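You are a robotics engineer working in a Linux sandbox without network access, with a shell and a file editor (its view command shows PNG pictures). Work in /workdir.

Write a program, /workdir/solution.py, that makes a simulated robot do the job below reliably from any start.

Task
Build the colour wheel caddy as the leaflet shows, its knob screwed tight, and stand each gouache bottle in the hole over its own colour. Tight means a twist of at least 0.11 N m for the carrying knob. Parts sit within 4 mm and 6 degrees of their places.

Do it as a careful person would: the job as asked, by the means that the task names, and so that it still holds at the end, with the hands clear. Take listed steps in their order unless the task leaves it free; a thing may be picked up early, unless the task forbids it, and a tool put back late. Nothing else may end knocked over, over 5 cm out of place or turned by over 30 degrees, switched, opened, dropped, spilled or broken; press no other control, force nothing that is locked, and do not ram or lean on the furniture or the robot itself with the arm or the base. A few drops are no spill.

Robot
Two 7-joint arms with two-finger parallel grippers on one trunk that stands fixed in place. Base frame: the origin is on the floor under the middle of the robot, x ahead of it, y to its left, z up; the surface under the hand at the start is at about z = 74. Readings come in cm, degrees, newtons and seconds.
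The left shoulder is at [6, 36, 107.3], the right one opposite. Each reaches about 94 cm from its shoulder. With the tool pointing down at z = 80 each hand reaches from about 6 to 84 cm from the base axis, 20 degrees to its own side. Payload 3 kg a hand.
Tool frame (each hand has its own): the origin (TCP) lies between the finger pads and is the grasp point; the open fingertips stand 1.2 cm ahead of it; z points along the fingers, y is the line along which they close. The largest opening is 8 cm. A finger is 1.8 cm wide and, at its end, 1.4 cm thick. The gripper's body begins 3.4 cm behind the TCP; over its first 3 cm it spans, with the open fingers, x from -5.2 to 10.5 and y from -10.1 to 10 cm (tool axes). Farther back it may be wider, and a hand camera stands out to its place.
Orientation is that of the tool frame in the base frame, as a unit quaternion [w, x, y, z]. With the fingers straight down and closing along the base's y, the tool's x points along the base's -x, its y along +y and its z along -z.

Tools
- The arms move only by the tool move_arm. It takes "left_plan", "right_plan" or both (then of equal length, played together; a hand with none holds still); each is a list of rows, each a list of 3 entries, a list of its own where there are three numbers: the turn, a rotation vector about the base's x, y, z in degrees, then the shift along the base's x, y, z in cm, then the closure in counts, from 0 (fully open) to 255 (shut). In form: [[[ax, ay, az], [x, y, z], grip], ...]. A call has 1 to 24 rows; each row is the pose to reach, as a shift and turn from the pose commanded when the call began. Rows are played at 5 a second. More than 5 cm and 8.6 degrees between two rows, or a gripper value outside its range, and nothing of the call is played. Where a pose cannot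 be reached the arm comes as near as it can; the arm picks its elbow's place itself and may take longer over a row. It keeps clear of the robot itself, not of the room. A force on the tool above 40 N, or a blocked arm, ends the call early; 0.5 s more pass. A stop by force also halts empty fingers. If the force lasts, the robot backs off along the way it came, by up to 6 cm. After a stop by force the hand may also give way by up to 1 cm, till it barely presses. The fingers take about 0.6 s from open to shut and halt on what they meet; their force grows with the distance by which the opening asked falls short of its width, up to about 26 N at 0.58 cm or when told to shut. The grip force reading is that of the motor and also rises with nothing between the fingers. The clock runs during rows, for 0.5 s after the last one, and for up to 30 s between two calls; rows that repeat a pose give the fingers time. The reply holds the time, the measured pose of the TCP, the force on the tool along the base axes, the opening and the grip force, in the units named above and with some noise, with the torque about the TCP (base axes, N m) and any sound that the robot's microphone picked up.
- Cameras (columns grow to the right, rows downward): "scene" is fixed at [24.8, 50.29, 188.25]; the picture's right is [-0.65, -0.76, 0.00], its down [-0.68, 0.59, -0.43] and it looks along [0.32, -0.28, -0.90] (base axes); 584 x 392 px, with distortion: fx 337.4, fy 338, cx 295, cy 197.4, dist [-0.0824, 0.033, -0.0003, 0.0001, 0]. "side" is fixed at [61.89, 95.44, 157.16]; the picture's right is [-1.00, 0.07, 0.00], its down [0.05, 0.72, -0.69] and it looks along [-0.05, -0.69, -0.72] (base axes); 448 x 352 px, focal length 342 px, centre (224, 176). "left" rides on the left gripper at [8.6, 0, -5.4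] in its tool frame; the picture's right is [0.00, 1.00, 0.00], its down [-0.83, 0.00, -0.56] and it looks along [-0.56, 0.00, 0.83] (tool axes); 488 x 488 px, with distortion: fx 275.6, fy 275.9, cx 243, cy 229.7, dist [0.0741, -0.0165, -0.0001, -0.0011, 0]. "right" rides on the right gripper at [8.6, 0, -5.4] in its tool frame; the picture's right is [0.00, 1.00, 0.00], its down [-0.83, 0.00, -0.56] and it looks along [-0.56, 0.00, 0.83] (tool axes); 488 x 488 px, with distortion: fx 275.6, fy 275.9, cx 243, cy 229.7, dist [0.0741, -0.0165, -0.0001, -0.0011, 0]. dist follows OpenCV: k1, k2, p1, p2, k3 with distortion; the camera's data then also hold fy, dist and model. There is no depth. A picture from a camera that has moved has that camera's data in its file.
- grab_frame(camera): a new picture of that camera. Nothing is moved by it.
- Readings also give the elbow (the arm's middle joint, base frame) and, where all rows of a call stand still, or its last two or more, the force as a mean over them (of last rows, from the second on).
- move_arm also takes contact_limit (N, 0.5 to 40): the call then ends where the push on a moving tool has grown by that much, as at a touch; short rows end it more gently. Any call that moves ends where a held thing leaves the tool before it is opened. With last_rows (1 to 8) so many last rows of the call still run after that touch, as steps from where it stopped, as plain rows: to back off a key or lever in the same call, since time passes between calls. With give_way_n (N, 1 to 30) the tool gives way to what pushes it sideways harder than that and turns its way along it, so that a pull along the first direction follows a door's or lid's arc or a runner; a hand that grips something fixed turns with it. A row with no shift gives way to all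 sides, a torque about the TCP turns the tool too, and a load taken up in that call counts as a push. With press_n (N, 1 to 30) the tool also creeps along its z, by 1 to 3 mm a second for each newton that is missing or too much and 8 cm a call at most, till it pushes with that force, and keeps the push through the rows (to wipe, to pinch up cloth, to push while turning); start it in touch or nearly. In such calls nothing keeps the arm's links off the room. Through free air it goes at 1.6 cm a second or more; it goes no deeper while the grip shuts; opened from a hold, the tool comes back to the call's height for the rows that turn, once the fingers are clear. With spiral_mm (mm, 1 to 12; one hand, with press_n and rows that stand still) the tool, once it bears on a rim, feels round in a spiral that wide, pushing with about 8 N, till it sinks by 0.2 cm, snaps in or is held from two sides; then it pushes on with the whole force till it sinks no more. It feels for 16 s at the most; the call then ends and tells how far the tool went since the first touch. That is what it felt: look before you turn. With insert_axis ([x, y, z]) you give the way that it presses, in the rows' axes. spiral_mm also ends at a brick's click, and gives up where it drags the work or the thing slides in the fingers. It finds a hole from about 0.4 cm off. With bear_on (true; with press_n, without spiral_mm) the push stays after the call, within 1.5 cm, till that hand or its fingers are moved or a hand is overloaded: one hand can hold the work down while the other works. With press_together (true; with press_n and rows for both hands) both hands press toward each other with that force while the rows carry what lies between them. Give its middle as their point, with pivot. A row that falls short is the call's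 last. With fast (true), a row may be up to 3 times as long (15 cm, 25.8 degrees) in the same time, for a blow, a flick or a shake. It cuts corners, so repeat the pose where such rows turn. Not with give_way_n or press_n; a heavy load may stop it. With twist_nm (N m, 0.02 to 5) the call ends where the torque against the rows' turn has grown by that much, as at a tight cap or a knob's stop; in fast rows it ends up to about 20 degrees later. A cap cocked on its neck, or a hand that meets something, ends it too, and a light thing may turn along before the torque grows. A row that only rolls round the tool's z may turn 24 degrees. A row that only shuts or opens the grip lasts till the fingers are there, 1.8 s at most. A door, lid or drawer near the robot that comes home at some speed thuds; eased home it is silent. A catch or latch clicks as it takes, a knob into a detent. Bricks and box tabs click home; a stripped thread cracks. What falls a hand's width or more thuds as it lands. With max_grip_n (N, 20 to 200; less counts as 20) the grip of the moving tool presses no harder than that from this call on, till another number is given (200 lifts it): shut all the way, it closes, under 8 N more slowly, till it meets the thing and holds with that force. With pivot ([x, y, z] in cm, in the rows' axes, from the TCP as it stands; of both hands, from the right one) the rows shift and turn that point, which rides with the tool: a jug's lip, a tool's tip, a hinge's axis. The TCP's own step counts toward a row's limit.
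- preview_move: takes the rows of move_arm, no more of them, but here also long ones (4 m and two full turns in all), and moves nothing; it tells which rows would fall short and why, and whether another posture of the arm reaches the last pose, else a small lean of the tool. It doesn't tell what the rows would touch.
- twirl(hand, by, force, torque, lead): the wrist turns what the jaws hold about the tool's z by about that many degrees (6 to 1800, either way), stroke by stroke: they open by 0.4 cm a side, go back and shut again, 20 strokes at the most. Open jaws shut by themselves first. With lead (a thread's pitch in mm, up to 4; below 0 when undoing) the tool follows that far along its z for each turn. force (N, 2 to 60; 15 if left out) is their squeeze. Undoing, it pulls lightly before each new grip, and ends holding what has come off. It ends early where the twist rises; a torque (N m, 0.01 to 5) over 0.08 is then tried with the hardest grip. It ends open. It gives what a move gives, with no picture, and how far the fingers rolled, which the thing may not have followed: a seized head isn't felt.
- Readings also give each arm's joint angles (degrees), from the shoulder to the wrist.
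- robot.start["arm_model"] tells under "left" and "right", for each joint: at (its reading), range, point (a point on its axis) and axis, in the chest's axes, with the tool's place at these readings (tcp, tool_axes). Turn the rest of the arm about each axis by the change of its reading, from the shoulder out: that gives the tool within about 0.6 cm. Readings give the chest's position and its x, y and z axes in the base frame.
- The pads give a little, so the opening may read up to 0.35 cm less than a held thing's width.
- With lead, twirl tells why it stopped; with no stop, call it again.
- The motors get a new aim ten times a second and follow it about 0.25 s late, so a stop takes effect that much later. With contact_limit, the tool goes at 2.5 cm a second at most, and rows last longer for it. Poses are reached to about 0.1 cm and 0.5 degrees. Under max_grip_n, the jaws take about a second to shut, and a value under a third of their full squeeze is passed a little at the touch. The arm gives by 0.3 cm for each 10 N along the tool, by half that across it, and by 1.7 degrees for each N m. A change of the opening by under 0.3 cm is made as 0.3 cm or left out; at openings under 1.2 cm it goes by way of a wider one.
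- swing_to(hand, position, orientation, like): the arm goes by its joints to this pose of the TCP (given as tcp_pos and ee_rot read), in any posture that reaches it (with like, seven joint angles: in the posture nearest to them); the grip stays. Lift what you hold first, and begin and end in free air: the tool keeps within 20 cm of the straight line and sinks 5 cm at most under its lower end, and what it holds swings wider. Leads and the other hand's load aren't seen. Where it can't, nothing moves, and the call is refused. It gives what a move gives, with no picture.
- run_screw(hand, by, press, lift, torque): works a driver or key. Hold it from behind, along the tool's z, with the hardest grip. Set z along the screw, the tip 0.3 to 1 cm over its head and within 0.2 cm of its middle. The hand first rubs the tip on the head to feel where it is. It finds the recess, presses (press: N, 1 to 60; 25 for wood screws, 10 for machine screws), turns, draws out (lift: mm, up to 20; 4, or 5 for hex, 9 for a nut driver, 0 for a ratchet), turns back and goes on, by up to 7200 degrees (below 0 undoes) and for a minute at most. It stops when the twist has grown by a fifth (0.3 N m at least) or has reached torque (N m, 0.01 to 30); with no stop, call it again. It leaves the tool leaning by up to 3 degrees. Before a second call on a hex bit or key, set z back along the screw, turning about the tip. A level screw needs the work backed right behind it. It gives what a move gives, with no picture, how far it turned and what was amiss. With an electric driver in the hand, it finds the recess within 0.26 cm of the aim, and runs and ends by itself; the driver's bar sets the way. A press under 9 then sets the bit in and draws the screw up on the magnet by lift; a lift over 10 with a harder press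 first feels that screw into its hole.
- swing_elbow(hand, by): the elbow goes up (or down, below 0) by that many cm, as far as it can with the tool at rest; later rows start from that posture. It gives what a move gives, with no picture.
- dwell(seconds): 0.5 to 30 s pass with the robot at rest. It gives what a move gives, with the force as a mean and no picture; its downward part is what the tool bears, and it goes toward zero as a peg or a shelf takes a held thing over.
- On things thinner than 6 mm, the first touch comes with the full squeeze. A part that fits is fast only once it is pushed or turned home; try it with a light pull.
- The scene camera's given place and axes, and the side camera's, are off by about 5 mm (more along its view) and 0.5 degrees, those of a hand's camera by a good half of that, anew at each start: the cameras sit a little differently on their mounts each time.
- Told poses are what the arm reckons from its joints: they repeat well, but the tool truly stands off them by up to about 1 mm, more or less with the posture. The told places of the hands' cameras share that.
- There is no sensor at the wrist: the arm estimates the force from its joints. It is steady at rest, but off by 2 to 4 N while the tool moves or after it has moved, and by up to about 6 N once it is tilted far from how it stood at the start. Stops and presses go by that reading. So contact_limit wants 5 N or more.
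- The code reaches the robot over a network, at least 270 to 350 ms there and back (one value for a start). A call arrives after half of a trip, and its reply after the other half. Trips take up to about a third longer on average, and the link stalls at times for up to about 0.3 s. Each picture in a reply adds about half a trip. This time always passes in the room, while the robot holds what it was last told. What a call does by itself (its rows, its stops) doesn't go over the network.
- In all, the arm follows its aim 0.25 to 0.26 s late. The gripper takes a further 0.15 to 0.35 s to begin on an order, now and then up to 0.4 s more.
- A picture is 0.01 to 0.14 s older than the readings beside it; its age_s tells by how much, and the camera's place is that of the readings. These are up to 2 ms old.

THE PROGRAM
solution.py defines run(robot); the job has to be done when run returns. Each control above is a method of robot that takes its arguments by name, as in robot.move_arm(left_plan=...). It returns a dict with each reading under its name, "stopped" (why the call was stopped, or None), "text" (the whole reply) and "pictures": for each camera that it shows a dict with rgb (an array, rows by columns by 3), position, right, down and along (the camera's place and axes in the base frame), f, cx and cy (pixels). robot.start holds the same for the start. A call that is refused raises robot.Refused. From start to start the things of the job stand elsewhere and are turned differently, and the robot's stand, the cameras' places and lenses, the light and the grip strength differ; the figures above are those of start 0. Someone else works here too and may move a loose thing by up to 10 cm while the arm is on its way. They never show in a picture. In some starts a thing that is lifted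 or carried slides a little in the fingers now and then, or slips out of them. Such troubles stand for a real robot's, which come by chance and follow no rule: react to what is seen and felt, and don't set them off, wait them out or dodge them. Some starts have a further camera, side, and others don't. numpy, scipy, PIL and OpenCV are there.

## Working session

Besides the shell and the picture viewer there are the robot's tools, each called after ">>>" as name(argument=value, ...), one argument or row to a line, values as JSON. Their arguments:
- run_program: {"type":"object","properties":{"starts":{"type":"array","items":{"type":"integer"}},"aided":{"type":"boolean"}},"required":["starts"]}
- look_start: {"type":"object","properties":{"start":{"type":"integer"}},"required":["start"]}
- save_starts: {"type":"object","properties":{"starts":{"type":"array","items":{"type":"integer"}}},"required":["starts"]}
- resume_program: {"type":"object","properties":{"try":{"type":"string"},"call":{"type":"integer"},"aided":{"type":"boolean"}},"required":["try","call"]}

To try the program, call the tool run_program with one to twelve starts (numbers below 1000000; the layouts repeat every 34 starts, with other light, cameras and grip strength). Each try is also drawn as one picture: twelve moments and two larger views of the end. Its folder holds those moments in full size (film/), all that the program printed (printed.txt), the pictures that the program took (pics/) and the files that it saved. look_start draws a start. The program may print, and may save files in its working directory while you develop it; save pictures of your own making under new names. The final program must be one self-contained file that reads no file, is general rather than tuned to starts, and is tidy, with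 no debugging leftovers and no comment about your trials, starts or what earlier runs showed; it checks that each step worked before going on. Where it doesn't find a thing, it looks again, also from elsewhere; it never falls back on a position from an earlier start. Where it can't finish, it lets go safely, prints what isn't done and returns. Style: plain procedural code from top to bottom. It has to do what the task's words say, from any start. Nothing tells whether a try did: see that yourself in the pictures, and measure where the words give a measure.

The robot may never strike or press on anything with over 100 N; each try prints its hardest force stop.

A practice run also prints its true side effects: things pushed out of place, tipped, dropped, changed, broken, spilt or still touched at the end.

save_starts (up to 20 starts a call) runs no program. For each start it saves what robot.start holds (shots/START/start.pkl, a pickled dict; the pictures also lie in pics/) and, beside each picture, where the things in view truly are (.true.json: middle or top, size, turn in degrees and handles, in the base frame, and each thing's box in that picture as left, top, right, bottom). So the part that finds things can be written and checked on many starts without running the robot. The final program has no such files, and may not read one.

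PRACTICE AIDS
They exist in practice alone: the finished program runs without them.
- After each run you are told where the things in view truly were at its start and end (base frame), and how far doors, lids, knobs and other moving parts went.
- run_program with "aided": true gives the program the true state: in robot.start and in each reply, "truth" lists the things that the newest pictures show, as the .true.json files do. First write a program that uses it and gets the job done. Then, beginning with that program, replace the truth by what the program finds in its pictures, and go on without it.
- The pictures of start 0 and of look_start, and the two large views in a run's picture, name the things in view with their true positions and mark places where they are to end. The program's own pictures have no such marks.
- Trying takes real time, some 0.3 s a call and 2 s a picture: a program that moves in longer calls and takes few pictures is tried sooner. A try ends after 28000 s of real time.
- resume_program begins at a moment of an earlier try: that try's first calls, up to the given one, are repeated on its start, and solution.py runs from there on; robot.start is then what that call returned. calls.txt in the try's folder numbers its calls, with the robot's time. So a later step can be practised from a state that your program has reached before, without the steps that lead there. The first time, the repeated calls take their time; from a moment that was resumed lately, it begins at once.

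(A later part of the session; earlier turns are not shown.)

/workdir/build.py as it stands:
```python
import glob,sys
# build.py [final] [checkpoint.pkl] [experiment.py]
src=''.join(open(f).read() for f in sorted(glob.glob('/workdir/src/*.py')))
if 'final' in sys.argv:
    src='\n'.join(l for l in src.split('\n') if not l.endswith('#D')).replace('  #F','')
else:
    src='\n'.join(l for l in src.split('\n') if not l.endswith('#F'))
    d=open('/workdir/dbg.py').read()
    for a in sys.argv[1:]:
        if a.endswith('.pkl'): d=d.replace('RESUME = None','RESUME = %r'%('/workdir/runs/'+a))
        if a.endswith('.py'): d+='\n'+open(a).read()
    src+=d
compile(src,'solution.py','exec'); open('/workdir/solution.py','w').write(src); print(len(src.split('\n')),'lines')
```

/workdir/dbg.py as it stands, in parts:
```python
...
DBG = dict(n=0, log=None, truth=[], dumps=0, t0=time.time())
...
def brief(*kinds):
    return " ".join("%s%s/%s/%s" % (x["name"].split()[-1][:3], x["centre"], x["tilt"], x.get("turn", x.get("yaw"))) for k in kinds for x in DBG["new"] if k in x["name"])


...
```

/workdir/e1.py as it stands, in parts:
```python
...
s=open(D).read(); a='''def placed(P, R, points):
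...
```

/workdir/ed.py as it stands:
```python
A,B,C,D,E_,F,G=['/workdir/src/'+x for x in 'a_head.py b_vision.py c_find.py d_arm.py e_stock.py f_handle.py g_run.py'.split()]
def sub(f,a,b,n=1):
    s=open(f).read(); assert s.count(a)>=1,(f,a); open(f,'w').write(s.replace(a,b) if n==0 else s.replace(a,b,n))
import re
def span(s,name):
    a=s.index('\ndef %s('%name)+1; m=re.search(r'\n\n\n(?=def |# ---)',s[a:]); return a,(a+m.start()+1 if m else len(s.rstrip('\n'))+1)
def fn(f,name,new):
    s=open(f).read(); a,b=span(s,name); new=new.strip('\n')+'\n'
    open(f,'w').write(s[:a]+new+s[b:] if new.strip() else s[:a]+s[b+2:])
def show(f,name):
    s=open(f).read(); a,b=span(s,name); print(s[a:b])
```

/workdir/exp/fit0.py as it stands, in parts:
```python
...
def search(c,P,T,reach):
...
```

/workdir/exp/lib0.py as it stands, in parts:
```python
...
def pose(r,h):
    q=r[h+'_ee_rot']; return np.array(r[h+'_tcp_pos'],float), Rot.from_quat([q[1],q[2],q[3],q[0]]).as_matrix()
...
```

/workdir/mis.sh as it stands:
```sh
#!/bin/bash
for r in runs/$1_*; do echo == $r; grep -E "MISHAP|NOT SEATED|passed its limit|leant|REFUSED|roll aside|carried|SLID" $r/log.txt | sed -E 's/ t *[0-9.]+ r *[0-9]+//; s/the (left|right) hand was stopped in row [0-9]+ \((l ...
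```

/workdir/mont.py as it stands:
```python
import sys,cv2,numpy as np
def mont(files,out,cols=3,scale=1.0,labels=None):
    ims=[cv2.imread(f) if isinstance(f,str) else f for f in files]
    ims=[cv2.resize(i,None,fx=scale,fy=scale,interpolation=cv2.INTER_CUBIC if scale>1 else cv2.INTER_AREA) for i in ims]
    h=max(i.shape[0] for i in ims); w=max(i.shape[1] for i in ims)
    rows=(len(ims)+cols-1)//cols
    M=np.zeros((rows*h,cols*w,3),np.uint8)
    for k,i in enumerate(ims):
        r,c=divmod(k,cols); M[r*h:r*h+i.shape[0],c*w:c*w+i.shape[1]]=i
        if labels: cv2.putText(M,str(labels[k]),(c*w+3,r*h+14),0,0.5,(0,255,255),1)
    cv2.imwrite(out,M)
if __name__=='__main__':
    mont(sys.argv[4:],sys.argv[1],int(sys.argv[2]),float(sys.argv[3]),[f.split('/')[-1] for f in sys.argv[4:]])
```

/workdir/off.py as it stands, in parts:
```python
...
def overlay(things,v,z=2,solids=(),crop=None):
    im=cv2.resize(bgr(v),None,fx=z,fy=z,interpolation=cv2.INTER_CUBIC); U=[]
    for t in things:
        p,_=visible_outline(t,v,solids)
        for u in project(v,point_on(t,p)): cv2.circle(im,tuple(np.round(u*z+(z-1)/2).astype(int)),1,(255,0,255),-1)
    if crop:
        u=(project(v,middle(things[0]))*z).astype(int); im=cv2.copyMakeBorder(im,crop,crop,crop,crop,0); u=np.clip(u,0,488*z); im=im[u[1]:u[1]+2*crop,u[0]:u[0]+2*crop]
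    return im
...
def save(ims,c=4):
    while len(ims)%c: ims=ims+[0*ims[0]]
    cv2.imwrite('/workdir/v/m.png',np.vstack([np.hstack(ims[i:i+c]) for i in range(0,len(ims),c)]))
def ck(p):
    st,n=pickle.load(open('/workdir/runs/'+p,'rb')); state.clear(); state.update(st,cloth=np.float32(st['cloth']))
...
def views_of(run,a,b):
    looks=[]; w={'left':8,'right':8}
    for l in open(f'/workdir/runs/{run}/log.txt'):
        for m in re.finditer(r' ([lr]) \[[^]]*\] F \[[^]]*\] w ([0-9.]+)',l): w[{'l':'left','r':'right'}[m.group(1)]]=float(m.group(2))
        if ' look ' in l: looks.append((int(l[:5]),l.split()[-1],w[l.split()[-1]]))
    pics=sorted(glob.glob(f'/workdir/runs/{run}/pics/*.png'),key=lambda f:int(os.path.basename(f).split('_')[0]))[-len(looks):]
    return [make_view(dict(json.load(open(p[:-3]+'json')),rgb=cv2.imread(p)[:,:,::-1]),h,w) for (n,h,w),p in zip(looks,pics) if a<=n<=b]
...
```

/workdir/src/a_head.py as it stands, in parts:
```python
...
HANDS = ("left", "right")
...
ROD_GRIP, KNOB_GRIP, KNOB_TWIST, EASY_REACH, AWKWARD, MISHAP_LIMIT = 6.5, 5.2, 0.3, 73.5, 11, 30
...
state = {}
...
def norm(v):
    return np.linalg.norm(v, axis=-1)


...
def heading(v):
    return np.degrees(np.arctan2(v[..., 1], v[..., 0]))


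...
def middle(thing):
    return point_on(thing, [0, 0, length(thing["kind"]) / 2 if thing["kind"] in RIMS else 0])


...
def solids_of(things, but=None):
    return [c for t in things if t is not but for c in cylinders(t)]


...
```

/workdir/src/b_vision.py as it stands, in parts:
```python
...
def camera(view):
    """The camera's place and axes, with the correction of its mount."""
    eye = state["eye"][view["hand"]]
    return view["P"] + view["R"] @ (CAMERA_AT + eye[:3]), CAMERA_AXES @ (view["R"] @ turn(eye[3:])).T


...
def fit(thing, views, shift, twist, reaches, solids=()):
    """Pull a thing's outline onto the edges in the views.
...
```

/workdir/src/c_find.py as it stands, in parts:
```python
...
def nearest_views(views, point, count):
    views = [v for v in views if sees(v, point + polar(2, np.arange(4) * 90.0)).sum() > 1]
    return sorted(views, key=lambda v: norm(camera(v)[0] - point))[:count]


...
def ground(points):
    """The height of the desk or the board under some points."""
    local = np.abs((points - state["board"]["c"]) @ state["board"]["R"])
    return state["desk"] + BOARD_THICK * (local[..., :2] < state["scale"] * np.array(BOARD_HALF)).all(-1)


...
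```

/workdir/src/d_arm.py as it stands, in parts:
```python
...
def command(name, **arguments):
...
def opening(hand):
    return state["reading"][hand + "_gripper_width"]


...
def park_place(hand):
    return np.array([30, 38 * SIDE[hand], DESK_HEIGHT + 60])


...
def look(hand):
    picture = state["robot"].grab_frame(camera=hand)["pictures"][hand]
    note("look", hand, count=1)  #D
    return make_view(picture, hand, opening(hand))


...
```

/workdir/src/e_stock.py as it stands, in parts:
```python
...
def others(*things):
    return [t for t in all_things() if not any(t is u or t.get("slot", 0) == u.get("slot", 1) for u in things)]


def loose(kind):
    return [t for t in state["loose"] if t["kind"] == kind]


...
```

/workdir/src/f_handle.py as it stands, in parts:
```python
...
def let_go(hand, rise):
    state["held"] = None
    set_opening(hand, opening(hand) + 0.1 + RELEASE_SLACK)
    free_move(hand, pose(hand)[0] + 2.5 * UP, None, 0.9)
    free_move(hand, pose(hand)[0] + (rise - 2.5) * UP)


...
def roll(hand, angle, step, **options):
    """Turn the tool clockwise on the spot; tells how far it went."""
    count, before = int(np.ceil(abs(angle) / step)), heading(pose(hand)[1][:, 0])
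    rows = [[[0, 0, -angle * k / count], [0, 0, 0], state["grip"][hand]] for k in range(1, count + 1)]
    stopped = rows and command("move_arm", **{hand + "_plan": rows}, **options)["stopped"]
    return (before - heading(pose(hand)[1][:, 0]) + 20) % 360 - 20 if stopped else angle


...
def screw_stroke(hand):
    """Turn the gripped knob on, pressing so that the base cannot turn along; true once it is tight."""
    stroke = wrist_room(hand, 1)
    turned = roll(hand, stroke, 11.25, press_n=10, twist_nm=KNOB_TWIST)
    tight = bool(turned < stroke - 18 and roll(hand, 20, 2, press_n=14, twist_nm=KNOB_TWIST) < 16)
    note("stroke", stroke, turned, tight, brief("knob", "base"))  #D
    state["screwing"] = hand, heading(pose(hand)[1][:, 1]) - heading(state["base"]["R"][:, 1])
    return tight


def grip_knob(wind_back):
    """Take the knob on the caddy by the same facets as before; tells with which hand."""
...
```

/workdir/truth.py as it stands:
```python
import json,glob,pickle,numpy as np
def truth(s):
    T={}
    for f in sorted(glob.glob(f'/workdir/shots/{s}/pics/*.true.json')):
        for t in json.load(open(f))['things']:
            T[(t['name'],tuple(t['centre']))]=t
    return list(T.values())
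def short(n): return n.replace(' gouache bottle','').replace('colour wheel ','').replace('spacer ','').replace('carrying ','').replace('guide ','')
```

```bash
cd /workdir && cat > t60.py <<'E'
from off import *
new_refine=refine
def old_refine(seed, views, things, slack=0.6):
    views = nearest_views(views, middle(seed), 6)
    if not views: return dict(seed, score=0.0, seen=0)
    twist = 8 if abs(seed["R"][2, 2]) < 0.999 else 0
    reach = slack * views[0]["f"][0] / norm(camera(views[0])[0] - middle(seed))
    reaches = [r for r in (reach, 0.7 * reach, 0.45 * reach, 0.25 * reach) if r > 2.5] + [2.5, 2, 2]
    return fit(seed, views, slack, twist, reaches, solids_of(things))
ims=[]
for r in sorted(glob.glob('runs/%s*/log.txt'%sys.argv[1])):
    run=r.split('/')[1]; on=0
    for l in open(r):
        if 'PLAN' in l: on = int(l[:5]) if re.search(r'PLAN knob.*tilt 0 .*cost [\d.]+ knob',l) else 0
        if on and 'at grip' in l:
            n=int(l[:5]); c=max(f for f in glob.glob(f'runs/{run}/c_*.pkl') if int(f[-8:-4])<=on)
            V=views_of(run,on+1,n); res=[]
            for refine in (old_refine,new_refine):
                ck(c[5:]); k=loose('knob')[0]; k['c'][2]=ground(k['c']) if refine is new_refine else k['c'][2]; s=[]
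                for i,sl in enumerate((.8,.4,.25)):
                    k=refine(k,V[:i+1],others(loose('knob')[0]),sl); s.append(k['score'])
                res.append(k)
                print(run if refine is old_refine else ' '*len(run),n,np.array(s),'z %.2f'%(k['c'][2]-state['desk']),(k['c']-res[0]['c'])@V[-1]['R'], 'in tool',((k['c']-V[-1]['P'])@V[-1]['R'])[:2])
            if run[-3:] in ('209','204') and len(ims)<6: ims+=[overlay([res[1]],v,3,crop=210) for v in V]
save(ims,3)
E
python3 t60.py 038
```

```text
038_start204 326 [0.59 0.52 0.52] z -0.22 [0. 0. 0.] in tool [ 0.02 -0.03]
             326 [0.58 0.52 0.47] z 0.00 [ 0.12  0.02 -0.22] in tool [ 0.14 -0.  ]
038_start205 284 [0.69 0.64 0.56] z 0.20 [0. 0. 0.] in tool [-0.    0.05]
             284 [0.66 0.59 0.56] z 0.00 [-0.08  0.    0.2 ] in tool [-0.09  0.05]
038_start206 291 [0.68 0.63 0.61] z 0.04 [0. 0. 0.] in tool [ 0.06 -0.02]
             291 [0.69 0.63 0.59] z 0.00 [-0.03 -0.    0.04] in tool [ 0.03 -0.02]
038_start207 284 [0.55 0.51 0.49] z -0.00 [0. 0. 0.] in tool [0.03 0.02]
             284 [0.55 0.51 0.5 ] z 0.00 [ 0. -0. -0.] in tool [0.03 0.01]
038_start208 329 [0.72 0.61 0.57] z -0.02 [0. 0. 0.] in tool [-0.02  0.04]
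             329 [0.71 0.62 0.56] z 0.00 [ 0.02  0.   -0.02] in tool [-0.01  0.04]
038_start209 344 [0.66 0.61 0.57] z 0.23 [0. 0. 0.] in tool [ 0.09 -0.05]
             344 [0.57 0.56 0.56] z 0.00 [-0.11 -0.    0.23] in tool [-0.03 -0.05]
038_start209 529 [0.66 0.58 0.53] z -0.00 [0. 0. 0.] in tool [-0.03 -0.03]
             529 [0.66 0.58 0.54] z 0.00 [-0. -0. -0.] in tool [-0.03 -0.03]
038_start210 347 [0.62 0.55 0.51] z 0.15 [0. 0. 0.] in tool [ 0.04 -0.06]
             347 [0.53 0.51 0.52] z 0.00 [-0.08  0.01  0.15] in tool [-0.04 -0.05]
038_start210 475 [0.55 0.52 0.52] z -0.06 [0. 0. 0.] in tool [ 0.08 -0.05]
             475 [0.54 0.52 0.49] z 0.00 [ 0.05  0.01 -0.06] in tool [ 0.12 -0.04]
038_start211 289 [0.57 0.53 0.53] z -0.00 [0. 0. 0.] in tool [ 0.01 -0.06]
             289 [0.57 0.52 0.53] z 0.00 [ 0.01 -0.   -0.  ] in tool [ 0.02 -0.06]
038_start212 339 [0.58 0.51 0.49] z -0.02 [0. 0. 0.] in tool [ 0.09 -0.04]
             339 [0.58 0.51 0.49] z 0.00 [ 0.03  0.01 -0.02] in tool [ 0.12 -0.03]
038_start213 360 [0.61 0.58 0.54] z 0.14 [0. 0. 0.] in tool [0.07 0.09]
             360 [0.56 0.54 0.46] z 0.00 [-0.09  0.    0.14] in tool [-0.02  0.09]
038_start214 301 [0.59 0.53 0.51] z 0.02 [0. 0. 0.] in tool [ 0.01 -0.  ]
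             301 [0.56 0.51 0.51] z 0.00 [-0.02 -0.    0.02] in tool [-0.01 -0.  ]
038_start215 303 [0.7  0.63 0.61] z -0.09 [0. 0. 0.] in tool [-0.    0.05]
             303 [0.69 0.6  0.55] z 0.00 [ 0.06 -0.01 -0.09] in tool [0.05 0.04]
```

View /workdir/v/m.png

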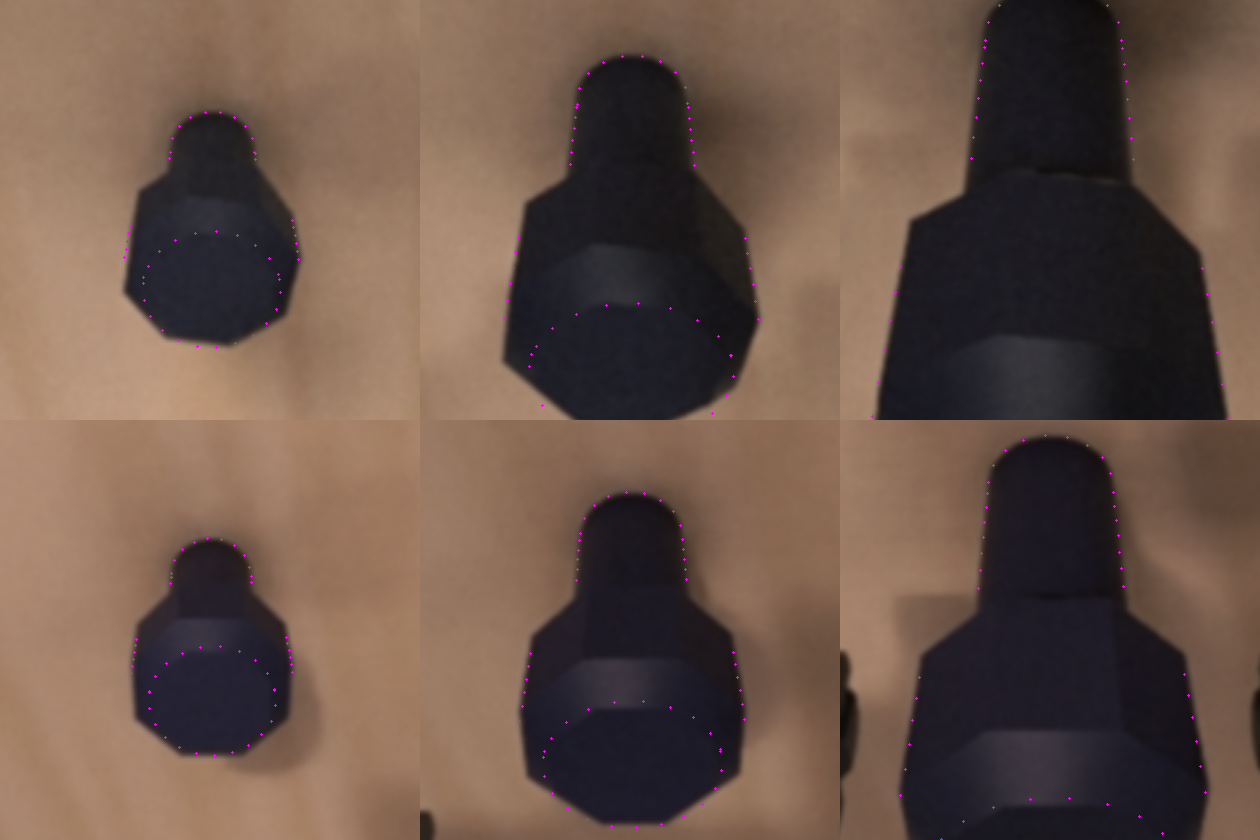

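```bash
cd /workdir && grep -h -o "{'[a-z_ ]*': .*}$" runs/038*/log.txt | grep -v -E "contact_limit|hand|press_n|seconds|cost" | sed 's/[0-9.]\+/N/g' | sort | uniq -c | sort -rn | head; grep -h -o -E "heard.*" runs/038*/log.txt | sed 's/[0-9.]\+/N/g' | sort | uniq -c | sort -rn | head -20; for r in runs/038*; do echo $r $(grep " stroke" $r/log.txt | awk '{printf "%s/%.0f ", $(NF-2), $(NF-1)}'); done; grep -h "torque grew" runs/038_start205/log.txt | cut -c1-330
```

```text
      1 {'heard': 'thud'}
      6 heard': 'thud'}
runs/038_start204 135.0/135 270.0/270 225.0/225 225.0/225 225.0/225 225.0/225 270.0/270 270.0/270 270.0/259 225.0/3
runs/038_start205 135.0/135 270.0/270 270.0/270 270.0/270 270.0/270 270.0/270 270.0/270 270.0/267 270.0/18
runs/038_start206 135.0/135 270.0/270 270.0/270 270.0/270 270.0/270 270.0/270 270.0/270 225.0/225 270.0/270 225.0/225 225.0/9
runs/038_start207 135.0/135 270.0/270 270.0/270 270.0/270 270.0/270 270.0/270 270.0/270 270.0/270 270.0/270 270.0/59
runs/038_start208 135.0/135 270.0/270 270.0/35 225.0/225 225.0/225 225.0/225 225.0/225 225.0/225 225.0/225 225.0/169
runs/038_start209 135.0/135 270.0/270 270.0/270 225.0/225 225.0/225 225.0/225 225.0/225 225.0/225 225.0/225 225.0/225 225.0/225 225.0/120
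runs/038_start210 135.0/135 270.0/270 270.0/270 270.0/270 270.0/270 270.0/270 270.0/270 225.0/225 270.0/29 270.0/270 270.0/28
runs/038_start211 135.0/135 270.0/270 225.0/225 225.0/225 225.0/85 270.0/270 270.0/270 270.0/270 270.0/81 225.0/57
runs/038_start212 135.0/135 270.0/270 270.0/270 270.0/270 270.0/270 270.0/270 270.0/270 270.0/270 270.0/70
runs/038_start213 135.0/135 270.0/270 270.0/270 270.0/270 270.0/270 270.0/270 270.0/270 270.0/270 270.0/270 270.0/252 270.0/45
runs/038_start214 135.0/135 270.0/270 270.0/270 270.0/270 270.0/270 270.0/270 270.0/270 270.0/62
runs/038_start215 135.0/135 270.0/270 270.0/270 270.0/270 270.0/270 270.0/270 270.0/270 270.0/270 270.0/270 270.0/270 270.0/63
 355 t 693.6 r1170 move_arm {'press_n': 10, 'twist_nm': 0.3} r [72.5, 4.96, 88.13] F [0.8, 0.4, 2.0] w 3.57 STOP stopped in row 24 (right hand): the torque grew by the amount asked; the commanded pose is now the measured one 
 362 t 705.4 r1192 move_arm {'press_n': 10, 'twist_nm': 0.3} r [72.44, 5.0, 88.23] F [0.2, -0.2, 0.3] w 3.5 STOP stopped in row 3 (right hand): the torque grew by the amount asked; the commanded pose is now the measured one 
 363 t 706.7 r1198 move_arm {'press_n': 14, 'twist_nm': 0.3} r [72.46, 5.0, 88.24] F [0.8, -0.4, 0.6] w 3.5 STOP stopped in row 3 (right hand): the torque grew by the amount asked; the commanded pose is now the measured one 
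```

```bash
cd /workdir && for s in 208 210 211; do echo == $s; grep -E "twist_nm| stroke" runs/038_start$s/log.txt | sed -E 's/\(right hand\).*|\(left hand\).*//; s/ r *[0-9]+ move_arm//; s/, .twist_nm.: 0.3//' | cut -c1-150 | grep -B1 -A3 "STOP"; done; sed -n 345,362p runs/038_start208/calls.txt | cut -c1-300
```

```text
== 208
 358 t 686.9 r1108 stroke 270.0 270.0 False 
 365 t 698.8 {'press_n': 10} r [69.16, -0.34, 87.54] F [-1.7, -0.9, 0.3] w 3.36 STOP stopped in row 4 
 366 t 701.6 {'press_n': 14} r [69.18, -0.35, 87.53] F [-4.6, -4.5, 13.7] w 3.36  
 366 t 701.6 r1141 stroke 270.0 34.77631607395652 False 
 373 t 717.6 {'press_n': 10} r [69.13, -0.22, 87.42] F [-5.8, -0.8, 8.9] w 3.36  
--
 408 t 794.1 r1353 stroke 225.0 225.0 False 
 415 t 808.9 {'press_n': 10} r [69.38, -0.23, 87.46] F [-0.4, -1.8, -1.3] w 3.36 STOP stopped in row 16 
 416 t 810.3 {'press_n': 14} r [69.38, -0.24, 87.45] F [-2.0, -1.9, -0.7] w 3.36 STOP stopped in row 3 
 416 t 810.3 r1393 stroke 225.0 168.73473814413376 True 
== 210
 546 t1110.7 r1964 stroke 225.0 225.0 False 
 553 t1123.7 {'press_n': 10} l [65.04, -1.58, 88.69] F [-0.7, 0.8, 2.2] w 3.56 STOP stopped in row 3 
 554 t1126.7 {'press_n': 14} l [65.05, -1.57, 88.68] F [-3.1, 3.4, 14.4] w 3.56  
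 554 t1126.7 r1999 stroke 270.0 28.60829955931996 False 
 561 t1141.4 {'press_n': 10} l [65.2, -1.64, 88.63] F [1.6, 0.6, 8.2] w 3.56  
 561 t1141.4 r2030 stroke 270.0 270.0 False 
 568 t1153.9 {'press_n': 10} l [65.19, -1.65, 88.59] F [0.4, -0.6, 1.9] w 3.56 STOP stopped in row 3 
 569 t1155.3 {'press_n': 14} l [65.19, -1.65, 88.59] F [-0.4, 0.0, 3.6] w 3.56 STOP stopped in row 3 
 569 t1155.3 r2053 stroke 270.0 28.380203913606294 True 
== 211
 332 t 622.4 r1012 stroke 225.0 225.0 False 
 339 t 636.3 {'press_n': 10} l [64.47, 9.9, 87.98] F [-1.0, -1.5, -0.2] w 3.46 STOP stopped in row 9 
 340 t 639.1 {'press_n': 14} l [64.46, 9.88, 87.97] F [-6.1, 1.5, 12.3] w 3.46  
 340 t 639.1 r1048 stroke 225.0 84.61728212767304 False 
 347 t 655.1 {'press_n': 10} l [64.43, 9.96, 88.01] F [-3.8, 1.2, 9.7] w 3.53  
--
 361 t 690.2 r1165 stroke 270.0 270.0 False 
 368 t 704.1 {'press_n': 10} l [64.54, 9.88, 88.07] F [-0.2, 0.5, -0.6] w 3.53 STOP stopped in row 8 
 369 t 707.0 {'press_n': 14} l [64.54, 9.85, 88.06] F [-5.4, 4.1, 14.1] w 3.53  
 369 t 707.0 r1204 stroke 270.0 80.911321307033 False 
 376 t 718.2 {'press_n': 10} l [64.53, 9.89, 88.06] F [-1.7, -0.4, -0.3] w 3.53 STOP stopped in row 6 
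 377 t 720.8 {'press_n': 14} l [64.54, 9.88, 88.06] F [-1.6, 0.4, -0.1] w 3.53 STOP stopped in row 7 
 377 t 720.8 r1235 stroke 225.0 57.48927958054884 True 
345 661.1 s move_arm
346 663.4 s move_arm
347 664.8 s move_arm
348 666.0 s move_arm
349 666.3 s grab_frame
350 667.7 s move_arm
351 668.0 s grab_frame
352 671.1 s move_arm
353 674.3 s move_arm
354 674.6 s grab_frame
355 678.0 s move_arm
356 679.0 s move_arm
357 681.3 s move_arm
358 686.9 s move_arm
359 688.9 s move_arm
360 692.3 s move_arm
361 692.6 s grab_frame
362 693.8 s move_arm
```

```bash
cd /workdir && grep -h "'press_n': 14" runs/0[23]*/log.txt | grep -o -E "in row [0-9]+|w [0-9.]+ +$" | sed 's/w .*/passed/' | sort | uniq -c; grep -h "'press_n': 10" runs/0[23]*/log.txt | wc -l; grep -H -A1 "'press_n': 14" runs/0[23]*/log.txt | grep -A1 -E "in row ([5-9]|10)" | sed -E 's/\((right|left) hand\).*//; s/ r *[0-9]+ move_arm//; s/, .twist_nm.: 0.3//' | cut -c1-190
```

```text
     96 in ropassed
     32 passed
953
runs/025_start4/log.txt: 350 t 647.7 {'press_n': 14} r [71.44, -0.32, 87.64] F [-0.2, 0.6, 1.3] w 3.29 STOP stopped in row 8 
runs/025_start4/log.txt- 350 t 647.7 r1001 stroke 270.0 231.11331776999128 True kno[71.3, -0.2, 85.6]/0/101.0 bas[71.3, -0.2, 79.1]/0/-96.0
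--
runs/025_start8/log.txt: 352 t 606.7 {'press_n': 14} l [75.76, 2.13, 87.45] F [0.2, 0.9, 0.2] w 3.32 STOP stopped in row 6 
runs/025_start8/log.txt- 352 t 606.7 r1006 stroke 270.0 58.48561833456753 True kno[75.5, 2.1, 85.3]/0/128.0 bas[75.5, 2.1, 78.8]/0/79.0
--
runs/026_start10/log.txt: 368 t 664.8 {'press_n': 14} l [75.08, 12.84, 87.07] F [2.0, 1.2, 0.3] w 3.32 STOP stopped in row 5 
runs/026_start10/log.txt- 368 t 664.8 r 815 stroke 270.0 41.9640703343356 True kno[75.0, 12.8, 84.9]/0/109.0 bas[75.0, 12.8, 78.4]/0/-102.0
--
runs/026_start28/log.txt: 430 t 807.7 {'press_n': 14} l [65.92, -4.92, 88.08] F [0.8, -0.2, -1.1] w 3.47 STOP stopped in row 8 
runs/026_start28/log.txt- 430 t 807.7 r1005 stroke 270.0 64.24124082357594 True kno[65.7, -4.9, 85.8]/0/64.0 bas[65.7, -4.9, 79.1]/0/-95.0
--
runs/027_start21/log.txt: 360 t 672.8 {'press_n': 14} r [64.97, 12.83, 88.11] F [0.5, -0.6, 0.1] w 3.45 STOP stopped in row 6 
runs/027_start21/log.txt- 360 t 672.8 r1003 stroke 270.0 103.26142819975661 True kno[65.0, 12.8, 86.0]/0/102.0 bas[65.0, 12.8, 79.2]/0/-90.0
--
runs/027_start42/log.txt: 419 t 823.8 {'press_n': 14} r [70.95, 3.95, 87.34] F [-0.9, 0.7, 1.9] w 3.29 STOP stopped in row 5 
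runs/027_start42/log.txt- 419 t 823.8 r1097 stroke 270.0 58.898465313793494 True kno[71.0, 3.9, 85.3]/0/131.0 bas[71.0, 3.9, 78.8]/0/83.0
--
runs/028_start30/log.txt: 395 t 734.5 {'press_n': 14} l [67.71, 8.58, 88.34] F [2.6, 0.9, 3.6] w 3.5 STOP stopped in row 8 
runs/028_start30/log.txt- 395 t 734.5 r1084 stroke 225.0 69.49518897440731 True kno[67.7, 8.6, 86.1]/0/172.0 bas[67.7, 8.6, 79.3]/0/-92.0
--
runs/032_start33/log.txt: 376 t 722.9 {'press_n': 14} l [74.88, 12.82, 87.98] F [0.1, 0.6, -0.7] w 3.28 STOP stopped in row 9 
runs/032_start33/log.txt- 376 t 722.9 r 935 stroke 270.0 48.42826861463203 True kno[74.9, 12.8, 86.0]/0/101.0 bas[74.9, 12.8, 79.6]/0/93.0
--
runs/032_start43/log.txt: 406 t 833.3 {'press_n': 14} l [68.48, 6.29, 88.51] F [-1.7, -1.3, 1.2] w 3.38 STOP stopped in row 5 
runs/032_start43/log.txt- 406 t 833.3 r1180 stroke 270.0 35.42799914743145 True kno[68.6, 6.3, 86.4]/0/4.0 bas[68.6, 6.3, 79.8]/0/-117.0
--
runs/032_start65/log.txt: 401 t 788.4 {'press_n': 14} r [67.33, 3.83, 88.94] F [0.9, -0.1, 1.7] w 3.48 STOP stopped in row 6 
runs/032_start65/log.txt- 401 t 788.4 r1050 stroke 270.0 31.443820709390693 True kno[67.3, 3.8, 86.9]/0/136.0 bas[67.3, 3.8, 80.3]/0/-95.0
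--
runs/032_start96/log.txt: 370 t 712.2 {'press_n': 14} l [65.79, -4.83, 88.03] F [-0.4, -0.1, 0.5] w 3.43 STOP stopped in row 8 
runs/032_start96/log.txt- 370 t 712.2 r1076 stroke 225.0 180.58021075376104 True kno[65.8, -4.9, 85.9]/0/-178.0 bas[65.8, -4.9, 79.1]/0/-96.0
--
runs/033_start35/log.txt: 351 t 669.0 {'press_n': 14} r [72.58, 4.91, 88.1] F [0.9, -0.6, 0.5] w 3.54 STOP stopped in row 10 
runs/033_start35/log.txt- 351 t 669.0 r1090 stroke 270.0 249.53126846003556 False kno[72.5, 5.0, 86.2]/0/126.0 bas[72.5, 5.0, 79.3]/0/90.0
--
runs/038_start206/log.txt: 393 t 724.6 {'press_n': 14} r [65.23, 5.27, 87.57] F [-0.8, -0.9, 0.1] w 3.22 STOP stopped in row 5 
runs/038_start206/log.txt- 393 t 724.6 r1275 stroke 225.0 9.201081345347315 True 
--
runs/038_start211/log.txt: 377 t 720.8 {'press_n': 14} l [64.54, 9.88, 88.06] F [-1.6, 0.4, -0.1] w 3.53 STOP stopped in row 7 
runs/038_start211/log.txt- 377 t 720.8 r1235 stroke 225.0 57.48927958054884 True 
```

```bash
cd /workdir && cat > kn3.py <<'E'
import glob,re,sys,numpy as np
R=[]
for r in sorted(glob.glob('runs/0[2345]*/log.txt')):
    sc=None; row=None; z=[]; tot=0
    for l in open(r):
        if 'calibrated' in l and 'TRUE' in l: sc=float(re.findall(r'\] ([\d.]+) TRUE',l)[0])
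        if "'press_n': 14" in l:
            m=re.search(r'in row (\d+)',l); row=m and int(m.group(1))
        m=re.search(r'stroke ([\d.]+) ([-\d.]+) (\w+) kno\[[^,]*,[^,]*, ([\d.]+)\].*bas\[[^,]*,[^,]*, ([\d.]+)\]',l)
        if m and sc:
            tot+=float(m.group(2)); z.append(float(m.group(4)))
            if m.group(3)=='True': R.append((round((z[-1]-float(m.group(5)))/sc,2),row,r.split('/')[1],round(tot),round(z[0]-z[-1],1)))
R.sort()
print(' '.join('%.2f:%d'%(a,b) for a,b,*_ in R)); print(R[-8:]); print(sorted((x[3],x[1]) for x in R))
E
python3 kn3.py
```

```text
6.70:3 6.74:3 6.74:3 6.75:3 6.75:6 6.76:3 6.77:3 6.78:3 6.78:3 6.78:3 6.78:3 6.78:8 6.79:3 6.79:3 6.79:3 6.79:3 6.79:3 6.80:3 6.80:3 6.80:3 6.81:3 6.81:3 6.81:3 6.81:3 6.81:3 6.81:3 6.81:3 6.81:5 6.81:8 6.82:3 6.83:2 6.83:3 6.83:3 6.83:6 6.84:2 6.84:2 6.84:3 6.84:3 6.84:3 6.84:3 6.84:3 6.84:4 6.84:5 6.84:9 6.85:3 6.85:3 6.85:3 6.85:3 6.85:3 6.85:3 6.85:3 6.85:3 6.85:5 6.86:3 6.86:3 6.87:2 6.87:3 6.87:3 6.87:3 6.87:3 6.87:3 6.88:3 6.88:3 6.88:3 6.88:3 6.88:3 6.88:4 6.88:4 6.88:6 6.89:3 6.90:3 6.90:3 6.90:8 6.91:3 6.91:3 6.91:8 6.94:3
[(6.89, 3, '033_start36', 2486, 2.5), (6.9, 3, '025_start26', 2211, 2.5), (6.9, 3, '033_start72', 1990, 2.2), (6.9, 8, '032_start96', 1796, 2.4), (6.91, 3, '023_start0', 2102, 2.2), (6.91, 3, '027_start44', 1823, 2.3), (6.91, 8, '025_start4', 1986, 2.5), (6.94, 3, '027_start23', 2228, 2.5)]
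[(1786, 6), (1796, 8), (1797, 5), (1803, 9), (1813, 3), (1819, 8), (1823, 3), (1824, 3), (1827, 3), (1828, 3), (1835, 3), (1844, 3), (1858, 6), (1887, 3), (1947, 2), (1954, 3), (1956, 3), (1958, 3), (1964, 3), (1965, 3), (1968, 3), (1986, 8), (1990, 3), (1995, 3), (2011, 3), (2028, 3), (2029, 3), (2072, 3), (2073, 2), (2073, 2), (2075, 2), (2076, 3), (2083, 6), (2084, 5), (2096, 3), (2102, 3), (2104, 3), (2108, 3), (2112, 3), (2126, 4), (2188, 3), (2199, 3), (2200, 3), (2204, 3), (2211, 3), (2228, 3), (2293, 3), (2330, 3), (2349, 3), (2350, 3), (2351, 3), (2352, 3), (2373, 3), (2376, 3), (2383, 8), (2480, 3), (2482, 4), (2486, 3), (2488, 3), (2498, 3), (2499, 3), (2505, 3), (2535, 3), (2566, 4), (2582, 3), (2592, 3), (2600, 3), (2600, 5), (2610, 3), (2611, 3), (2614, 3), (2617, 3), (2642, 3), (2645, 3), (2645, 3), (2677, 3), (2696, 3)]
```

```bash
cd /workdir && ls runs/038_start211/c_03* runs/032_start96/c_* runs/025_start4/c_* runs/028_start30/c_* 2>&1 | head -20; cat > x_knob.py <<'E'
def build():
    hand = max(HANDS, key=lambda h: norm(pose(h)[0] - park_place(h)))
    state["grip"][hand] = 255
    def show(tag, a=None):
        r = state["reading"]; T = r[hand + "_torque"]; F = r[hand + "_wrist_force"]
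        look(hand)
        print(tag, a if a is None else round(a, 1), "T", T, "F", F, "yaw %.1f" % heading(pose(hand)[1][:, 0]), "w", opening(hand), brief("knob", "base"), r.get("heard", ""))
    show("start")
    for k in range(3):
        show("verify", roll(hand, 20, 2, press_n=14, twist_nm=0.3))
    print(state["reading"]["text"])
    state["screwing"] = hand, heading(pose(hand)[1][:, 1]) - heading(state["base"]["R"][:, 1])
    for k in range(2):
        grip_knob(True); show("gripped")
        show("stroke", screw_stroke(hand))
    grip_knob(True); show("gripped")
    for k in range(12):
        rows = [[[0, 0, -1.0], [0, 0, 0], 255]] * 3
        command("move_arm", **{hand + "_plan": rows})
        show("step")
    let_go(hand, 6)
E
python3 build.py $(cd runs; ls 038_start211/c_03* | head -1) x_knob.py
```

```text
runs/025_start4/c_0076.pkl
runs/025_start4/c_0107.pkl
runs/025_start4/c_0137.pkl
runs/025_start4/c_0167.pkl
runs/025_start4/c_0201.pkl
runs/025_start4/c_0208.pkl
runs/025_start4/c_0237.pkl
runs/025_start4/c_0269.pkl
runs/025_start4/c_0300.pkl
runs/025_start4/c_0353.pkl
runs/025_start4/c_0371.pkl
runs/025_start4/c_0383.pkl
runs/025_start4/c_0410.pkl
runs/025_start4/c_0422.pkl
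runs/025_start4/c_0449.pkl
runs/025_start4/c_0461.pkl
runs/025_start4/c_0488.pkl
runs/025_start4/c_0518.pkl
runs/025_start4/c_0549.pkl
runs/025_start4/c_0580.pkl
2331 lines
```

>>> resume_program(
  try="038_start211",
  call=377,
  aided=true,
)

```text
start 211: the program ran to its end; ended at 787 s after 61 calls; force stops 0; side effects: none; picture: runs/039_start211/film.png
truly, at the start (base frame, cm): colour wheel base middle [64.3, 10.0, 79.2], turned -85.0 degrees; spacer pillar middle [40.2, 43.8, 76.7], turned -158.0 degrees; spacer pillar middle [58.9, 23.0, 77.3], turned -179.0 degrees; spacer pillar middle [57.3, 46.9, 77.3], turned -55.0 degrees; spacer pillar middle [42.4, 16.0, 76.7], turned 7.0 degrees; guide plate middle [66.7, 36.3, 75.6], turned -85.0 degrees; red gouache bottle middle [66.4, -24.8, 79.4], turned 128.0 degrees; orange gouache bottle middle [81.8, 7.6, 79.4], turned 77.0 degrees; yellow gouache bottle middle [68.8, -17.3, 79.4], turned 72.0 degrees; green gouache bottle middle [93.0, -23.2, 75.5], turned -82.0 degrees; teal gouache bottle middle [63.2, -8.8, 79.4], turned -85.0 degrees; blue gouache bottle middle [80.5, 2.0, 79.4], turned 174.0 degrees; purple gouache bottle middle [75.3, -34.2, 76.9], turned -161.0 degrees; pink gouache bottle middle [74.4, -12.7, 79.4], turned 69.0 degrees; carrying knob middle [51.6, -11.0, 75.9], turned -143.0 degrees; caddy project board middle [66.3, 10.2, 74.8], turned -85.0 degrees
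truly, at the end (base frame, cm): colour wheel base middle [64.5, 9.9, 79.2], turned -83.0 degrees; spacer pillar middle [67.2, 7.9, 78.6], turned 125.0 degrees; spacer pillar middle [66.6, 12.5, 78.6], turned -122.0 degrees; spacer pillar middle [61.9, 11.9, 78.6], turned 75.0 degrees; spacer pillar middle [62.5, 7.3, 78.6], turned -26.0 degrees; guide plate middle [64.6, 9.9, 81.7], turned -82.0 degrees; red gouache bottle middle [66.5, -24.8, 79.4], turned 128.0 degrees; orange gouache bottle middle [81.9, 7.6, 79.4], turned 77.0 degrees; yellow gouache bottle middle [68.9, -17.4, 79.4], turned 72.0 degrees; green gouache bottle middle [93.0, -23.2, 75.5], turned -82.0 degrees; teal gouache bottle middle [63.2, -8.9, 79.4], turned -85.0 degrees; blue gouache bottle middle [80.6, 1.9, 79.4], turned 174.0 degrees; purple gouache bottle middle [75.3, -34.2, 76.9], turned -161.0 degrees; pink gouache bottle middle [74.4, -12.7, 79.4], turned 69.0 degrees; carrying knob middle [64.6, 9.9, 85.9], turned -174.0 degrees
turn about the tool's z of: [230.0, -160.0]
chest position: [-0.02, 0.0, 107.3]
chest axes: [[1.0, 0.0, 0.0], [0.0, 1.0, 0.0], [0.0, 0.0, 1.0]]
stopped in row 3 (left hand): the torque grew by the amount asked; the commanded pose is now the measured one
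gripped None T [0.3, -0.2, -0.11] F [0.0, -2.7, -0.3] yaw -124.3 w 3.53 kno[64.5, 9.9, 85.9]/0/-160.0 bas[64.5, 9.9, 79.2]/0/-85.0 
stroke 1 T [0.23, -0.22, -0.11] F [-0.9, -1.1, -1.6] yaw -129.2 w 3.53 kno[64.5, 9.9, 85.9]/0/-164.0 bas[64.5, 9.9, 79.2]/0/-83.0 
gripped None T [0.12, -0.07, -0.01] F [-2.5, 1.4, -0.6] yaw -127.7 w 3.53 kno[64.5, 9.9, 85.9]/0/-164.0 bas[64.5, 9.9, 79.2]/0/-83.0 
stroke 1 T [0.08, -0.45, -0.01] F [-2.3, -0.3, -1.5] yaw -146.0 w 3.5 kno[64.6, 9.9, 85.9]/0/-171.0 bas[64.5, 9.9, 79.2]/0/-82.0 
gripped None T [0.42, -0.14, -0.05] F [-1.9, -1.4, 1.3] yaw -100.1 w 3.46 kno[64.6, 9.9, 85.9]/0/-171.0 bas[64.5, 9.9, 79.2]/0/-82.0 
step None T [0.41, -0.02, 0.27] F [-1.1, -1.6, 2.0] yaw -100.9 w 3.46 kno[64.6, 9.9, 85.9]/0/-171.0 bas[64.5, 9.9, 79.2]/0/-82.0 
step None T [0.35, -0.11, 0.19] F [-1.3, -1.2, 1.9] yaw -101.8 w 3.46 kno[64.6, 9.9, 85.9]/0/-172.0 bas[64.5, 9.9, 79.2]/0/-82.0 
step None T [0.22, -0.06, 0.16] F [-0.9, -0.8, 2.2] yaw -102.9 w 3.46 kno[64.6, 9.9, 85.9]/0/-172.0 bas[64.5, 9.9, 79.2]/0/-82.0 
step None T [0.16, -0.22, 0.13] F [-0.2, -0.7, 1.7] yaw -103.6 w 3.43 kno[64.6, 9.9, 85.9]/0/-172.0 bas[64.5, 9.9, 79.2]/0/-82.0 
step None T [0.11, -0.23, 0.1] F [-1.0, -0.6, 2.4] yaw -105.1 w 3.43 kno[64.6, 9.9, 85.9]/0/-172.0 bas[64.5, 9.9, 79.2]/0/-82.0 
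step None T [0.11, -0.11, 0.14] F [-0.9, -1.2, 1.7] yaw -106.0 w 3.43 kno[64.6, 9.9, 85.9]/0/-172.0 bas[64.5, 9.9, 79.2]/0/-82.0 
step None T [0.06, -0.06, 0.05] F [-0.1, -0.9, 1.7] yaw -106.9 w 3.43 kno[64.6, 9.9, 85.9]/0/-173.0 bas[64.5, 9.9, 79.2]/0/-83.0 
step None T [0.1, 0.03, 0.15] F [-1.4, -0.9, 2.8] yaw -108.0 w 3.43 kno[64.6, 9.9, 85.9]/0/-173.0 bas[64.5, 9.9, 79.2]/0/-83.0 
step None T [0.08, -0.03, 0.0] F [0.1, -0.4, -1.0] yaw -109.0 w 3.43 kno[64.6, 9.9, 85.9]/0/-173.0 bas[64.5, 9.9, 79.2]/0/-83.0 
step None T [0.1, -0.04, 0.11] F [-0.6, -0.2, -0.8] yaw -110.0 w 3.43 kno[64.6, 9.9, 85.9]/0/-173.0 bas[64.5, 9.9, 79.2]/0/-83.0 
step None T [0.09, -0.15, 0.21] F [-0.5, -0.1, -1.0] yaw -110.8 w 3.43 kno[64.6, 9.9, 85.9]/0/-173.0 bas[64.5, 9.9, 79.2]/0/-83.0 
step None T [0.23, -0.09, 0.28] F [-0.7, -0.6, -0.7] yaw -111.8 w 3.43 kno[64.6, 9.9, 85.9]/0/-174.0 bas[64.5, 9.9, 79.2]/0/-83.0 
built 6 calls 372 real 883
```

```bash
cd /workdir && head -5 runs/039_start211/printed.txt; cat > x_knob.py <<'E'
def build():
    hand = max(HANDS, key=lambda h: norm(pose(h)[0] - park_place(h)))
    state["grip"][hand] = 255
    def show(tag, a=None):
        r = state["reading"]; T = r[hand + "_torque"]; F = r[hand + "_wrist_force"]
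        look(hand)
        print(tag, "Tz", T[2], "Fz", F[2], "yaw %.1f" % heading(pose(hand)[1][:, 0]), "w", opening(hand), [x.get("turn", x.get("yaw")) for k in ("knob", "base") for x in DBG["new"] if k in x["name"]], r.get("heard", ""))
    show("start")
    for k in range(22):
        rows = [[[0, 0, -2.0], [0, 0, 0], 255]] * 3
        command("move_arm", **{hand + "_plan": rows}, press_n=14)
        show("step")
    let_go(hand, 6)
E
python3 build.py $(cd runs; ls 038_start211/c_03* | head -1) x_knob.py
```

```text
start None T [-0.01, -0.19, 0.06] F [-0.8, 0.1, -0.7] yaw -24.7 w 4.51 kno[64.5, 9.9, 85.9]/0/-155.0 bas[64.5, 9.9, 79.2]/0/-85.0 
verify 185.3 T [0.01, -0.28, -0.04] F [-1.3, 0.2, 0.5] yaw 150.0 w 3.53 kno[64.5, 9.9, 85.9]/0/-156.0 bas[64.5, 9.9, 79.2]/0/-85.0 
verify 2.8 T [0.1, -0.2, -0.07] F [0.1, -0.2, -0.3] yaw 147.2 w 3.53 kno[64.5, 9.9, 85.9]/0/-159.0 bas[64.5, 9.9, 79.2]/0/-85.0 
verify 1.4 T [0.2, -0.29, 0.03] F [-1.0, 0.1, 0.6] yaw 145.8 w 3.53 kno[64.5, 9.9, 85.9]/0/-160.0 bas[64.5, 9.9, 79.2]/0/-85.0 
t: 726.3
2323 lines
```

>>> resume_program(
  try="038_start211",
  call=377,
  aided=true,
)

```text
start 211: the program ran to its end; ended at 773 s after 50 calls; force stops 0; side effects: none; picture: runs/040_start211/film.png
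truly, at the start (base frame, cm): colour wheel base middle [64.3, 10.0, 79.2], turned -85.0 degrees; spacer pillar middle [40.2, 43.8, 76.7], turned -158.0 degrees; spacer pillar middle [58.9, 23.0, 77.3], turned -179.0 degrees; spacer pillar middle [57.3, 46.9, 77.3], turned -55.0 degrees; spacer pillar middle [42.4, 16.0, 76.7], turned 7.0 degrees; guide plate middle [66.7, 36.3, 75.6], turned -85.0 degrees; red gouache bottle middle [66.4, -24.8, 79.4], turned 128.0 degrees; orange gouache bottle middle [81.8, 7.6, 79.4], turned 77.0 degrees; yellow gouache bottle middle [68.8, -17.3, 79.4], turned 72.0 degrees; green gouache bottle middle [93.0, -23.2, 75.5], turned -82.0 degrees; teal gouache bottle middle [63.2, -8.8, 79.4], turned -85.0 degrees; blue gouache bottle middle [80.5, 2.0, 79.4], turned 174.0 degrees; purple gouache bottle middle [75.3, -34.2, 76.9], turned -161.0 degrees; pink gouache bottle middle [74.4, -12.7, 79.4], turned 69.0 degrees; carrying knob middle [51.6, -11.0, 75.9], turned -143.0 degrees; caddy project board middle [66.3, 10.2, 74.8], turned -85.0 degrees
truly, at the end (base frame, cm): colour wheel base middle [64.6, 9.9, 79.2], turned -85.0 degrees; spacer pillar middle [67.2, 7.8, 78.6], turned 123.0 degrees; spacer pillar middle [66.8, 12.5, 78.6], turned -124.0 degrees; spacer pillar middle [62.1, 12.0, 78.6], turned 73.0 degrees; spacer pillar middle [62.5, 7.4, 78.6], turned -28.0 degrees; guide plate middle [64.7, 9.9, 81.7], turned -84.0 degrees; red gouache bottle middle [66.5, -24.8, 79.4], turned 128.0 degrees; orange gouache bottle middle [81.9, 7.6, 79.4], turned 77.0 degrees; yellow gouache bottle middle [68.9, -17.4, 79.4], turned 72.0 degrees; green gouache bottle middle [93.0, -23.2, 75.5], turned -82.0 degrees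; teal gouache bottle middle [63.3, -8.9, 79.4], turned -85.0 degrees; blue gouache bottle middle [80.6, 1.9, 79.4], turned 174.0 degrees; purple gouache bottle middle [75.3, -34.2, 76.9], turned -161.0 degrees; pink gouache bottle middle [74.5, -12.7, 79.4], turned 69.0 degrees; carrying knob middle [64.6, 9.9, 85.9], turned -179.0 degrees
start Tz 0.06 Fz -0.7 yaw -24.7 w 4.51 [-155.0, -85.0] 
step Tz 0.3 Fz 15.2 yaw 150.2 w 3.53 [-156.0, -85.0] 
step Tz 0.19 Fz 15.2 yaw 148.5 w 3.53 [-158.0, -85.0] 
step Tz 0.3 Fz 15.3 yaw 146.4 w 3.53 [-160.0, -85.0] 
step Tz 0.23 Fz 13.6 yaw 144.5 w 3.53 [-162.0, -85.0] 
step Tz 0.19 Fz 13.0 yaw 142.4 w 3.53 [-163.0, -85.0] 
step Tz 0.4 Fz 15.0 yaw 140.6 w 3.53 [-165.0, -85.0] 
step Tz 0.25 Fz 14.0 yaw 138.5 w 3.53 [-167.0, -85.0] 
step Tz 0.39 Fz 13.6 yaw 136.8 w 3.53 [-168.0, -85.0] 
step Tz 0.29 Fz 13.9 yaw 134.6 w 3.53 [-169.0, -85.0] 
step Tz 0.21 Fz 13.8 yaw 132.5 w 3.5 [-169.0, -85.0] 
step Tz 0.24 Fz 14.5 yaw 130.6 w 3.5 [-170.0, -85.0] 
step Tz 0.3 Fz 13.4 yaw 128.2 w 3.5 [-170.0, -85.0] 
step Tz 0.32 Fz 16.6 yaw 126.5 w 3.46 [-171.0, -85.0] 
step Tz 0.35 Fz 13.6 yaw 124.8 w 3.46 [-172.0, -85.0] 
step Tz 0.35 Fz 13.3 yaw 122.9 w 3.5 [-174.0, -85.0] 
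step Tz 0.36 Fz 13.8 yaw 120.8 w 3.5 [-175.0, -85.0] 
step Tz 0.45 Fz 13.3 yaw 118.7 w 3.5 [-176.0, -85.0] 
step Tz 0.49 Fz 13.0 yaw 116.7 w 3.5 [-177.0, -85.0] 
step Tz 0.4 Fz 13.7 yaw 115.0 w 3.53 [-177.0, -85.0] 
step Tz 0.36 Fz 14.0 yaw 112.6 w 3.53 [-178.0, -85.0] 
step Tz 0.22 Fz 12.8 yaw 110.6 w 3.53 [-178.0, -85.0] 
step Tz 0.32 Fz 14.0 yaw 108.6 w 3.53 [-179.0, -85.0] 
built 6 calls 361 real 140
```

```bash
cd /workdir && python3 - <<'E'
from ed import *
sub(F,'''    tight = bool(turned < stroke - 18 and roll(hand, 20, 2, press_n=14, twist_nm=KNOB_TWIST) < 16)
''','''    tight = bool(turned < stroke - 18) and all(roll(hand, more, 2, press_n=14, twist_nm=KNOB_TWIST) < 0.8 * more for more in (20, 10))
''')
sub(F,"true once it is tight.","true once it is tight, as two slow turns confirm.")
E
python3 build.py
```

```text
2309 lines
```

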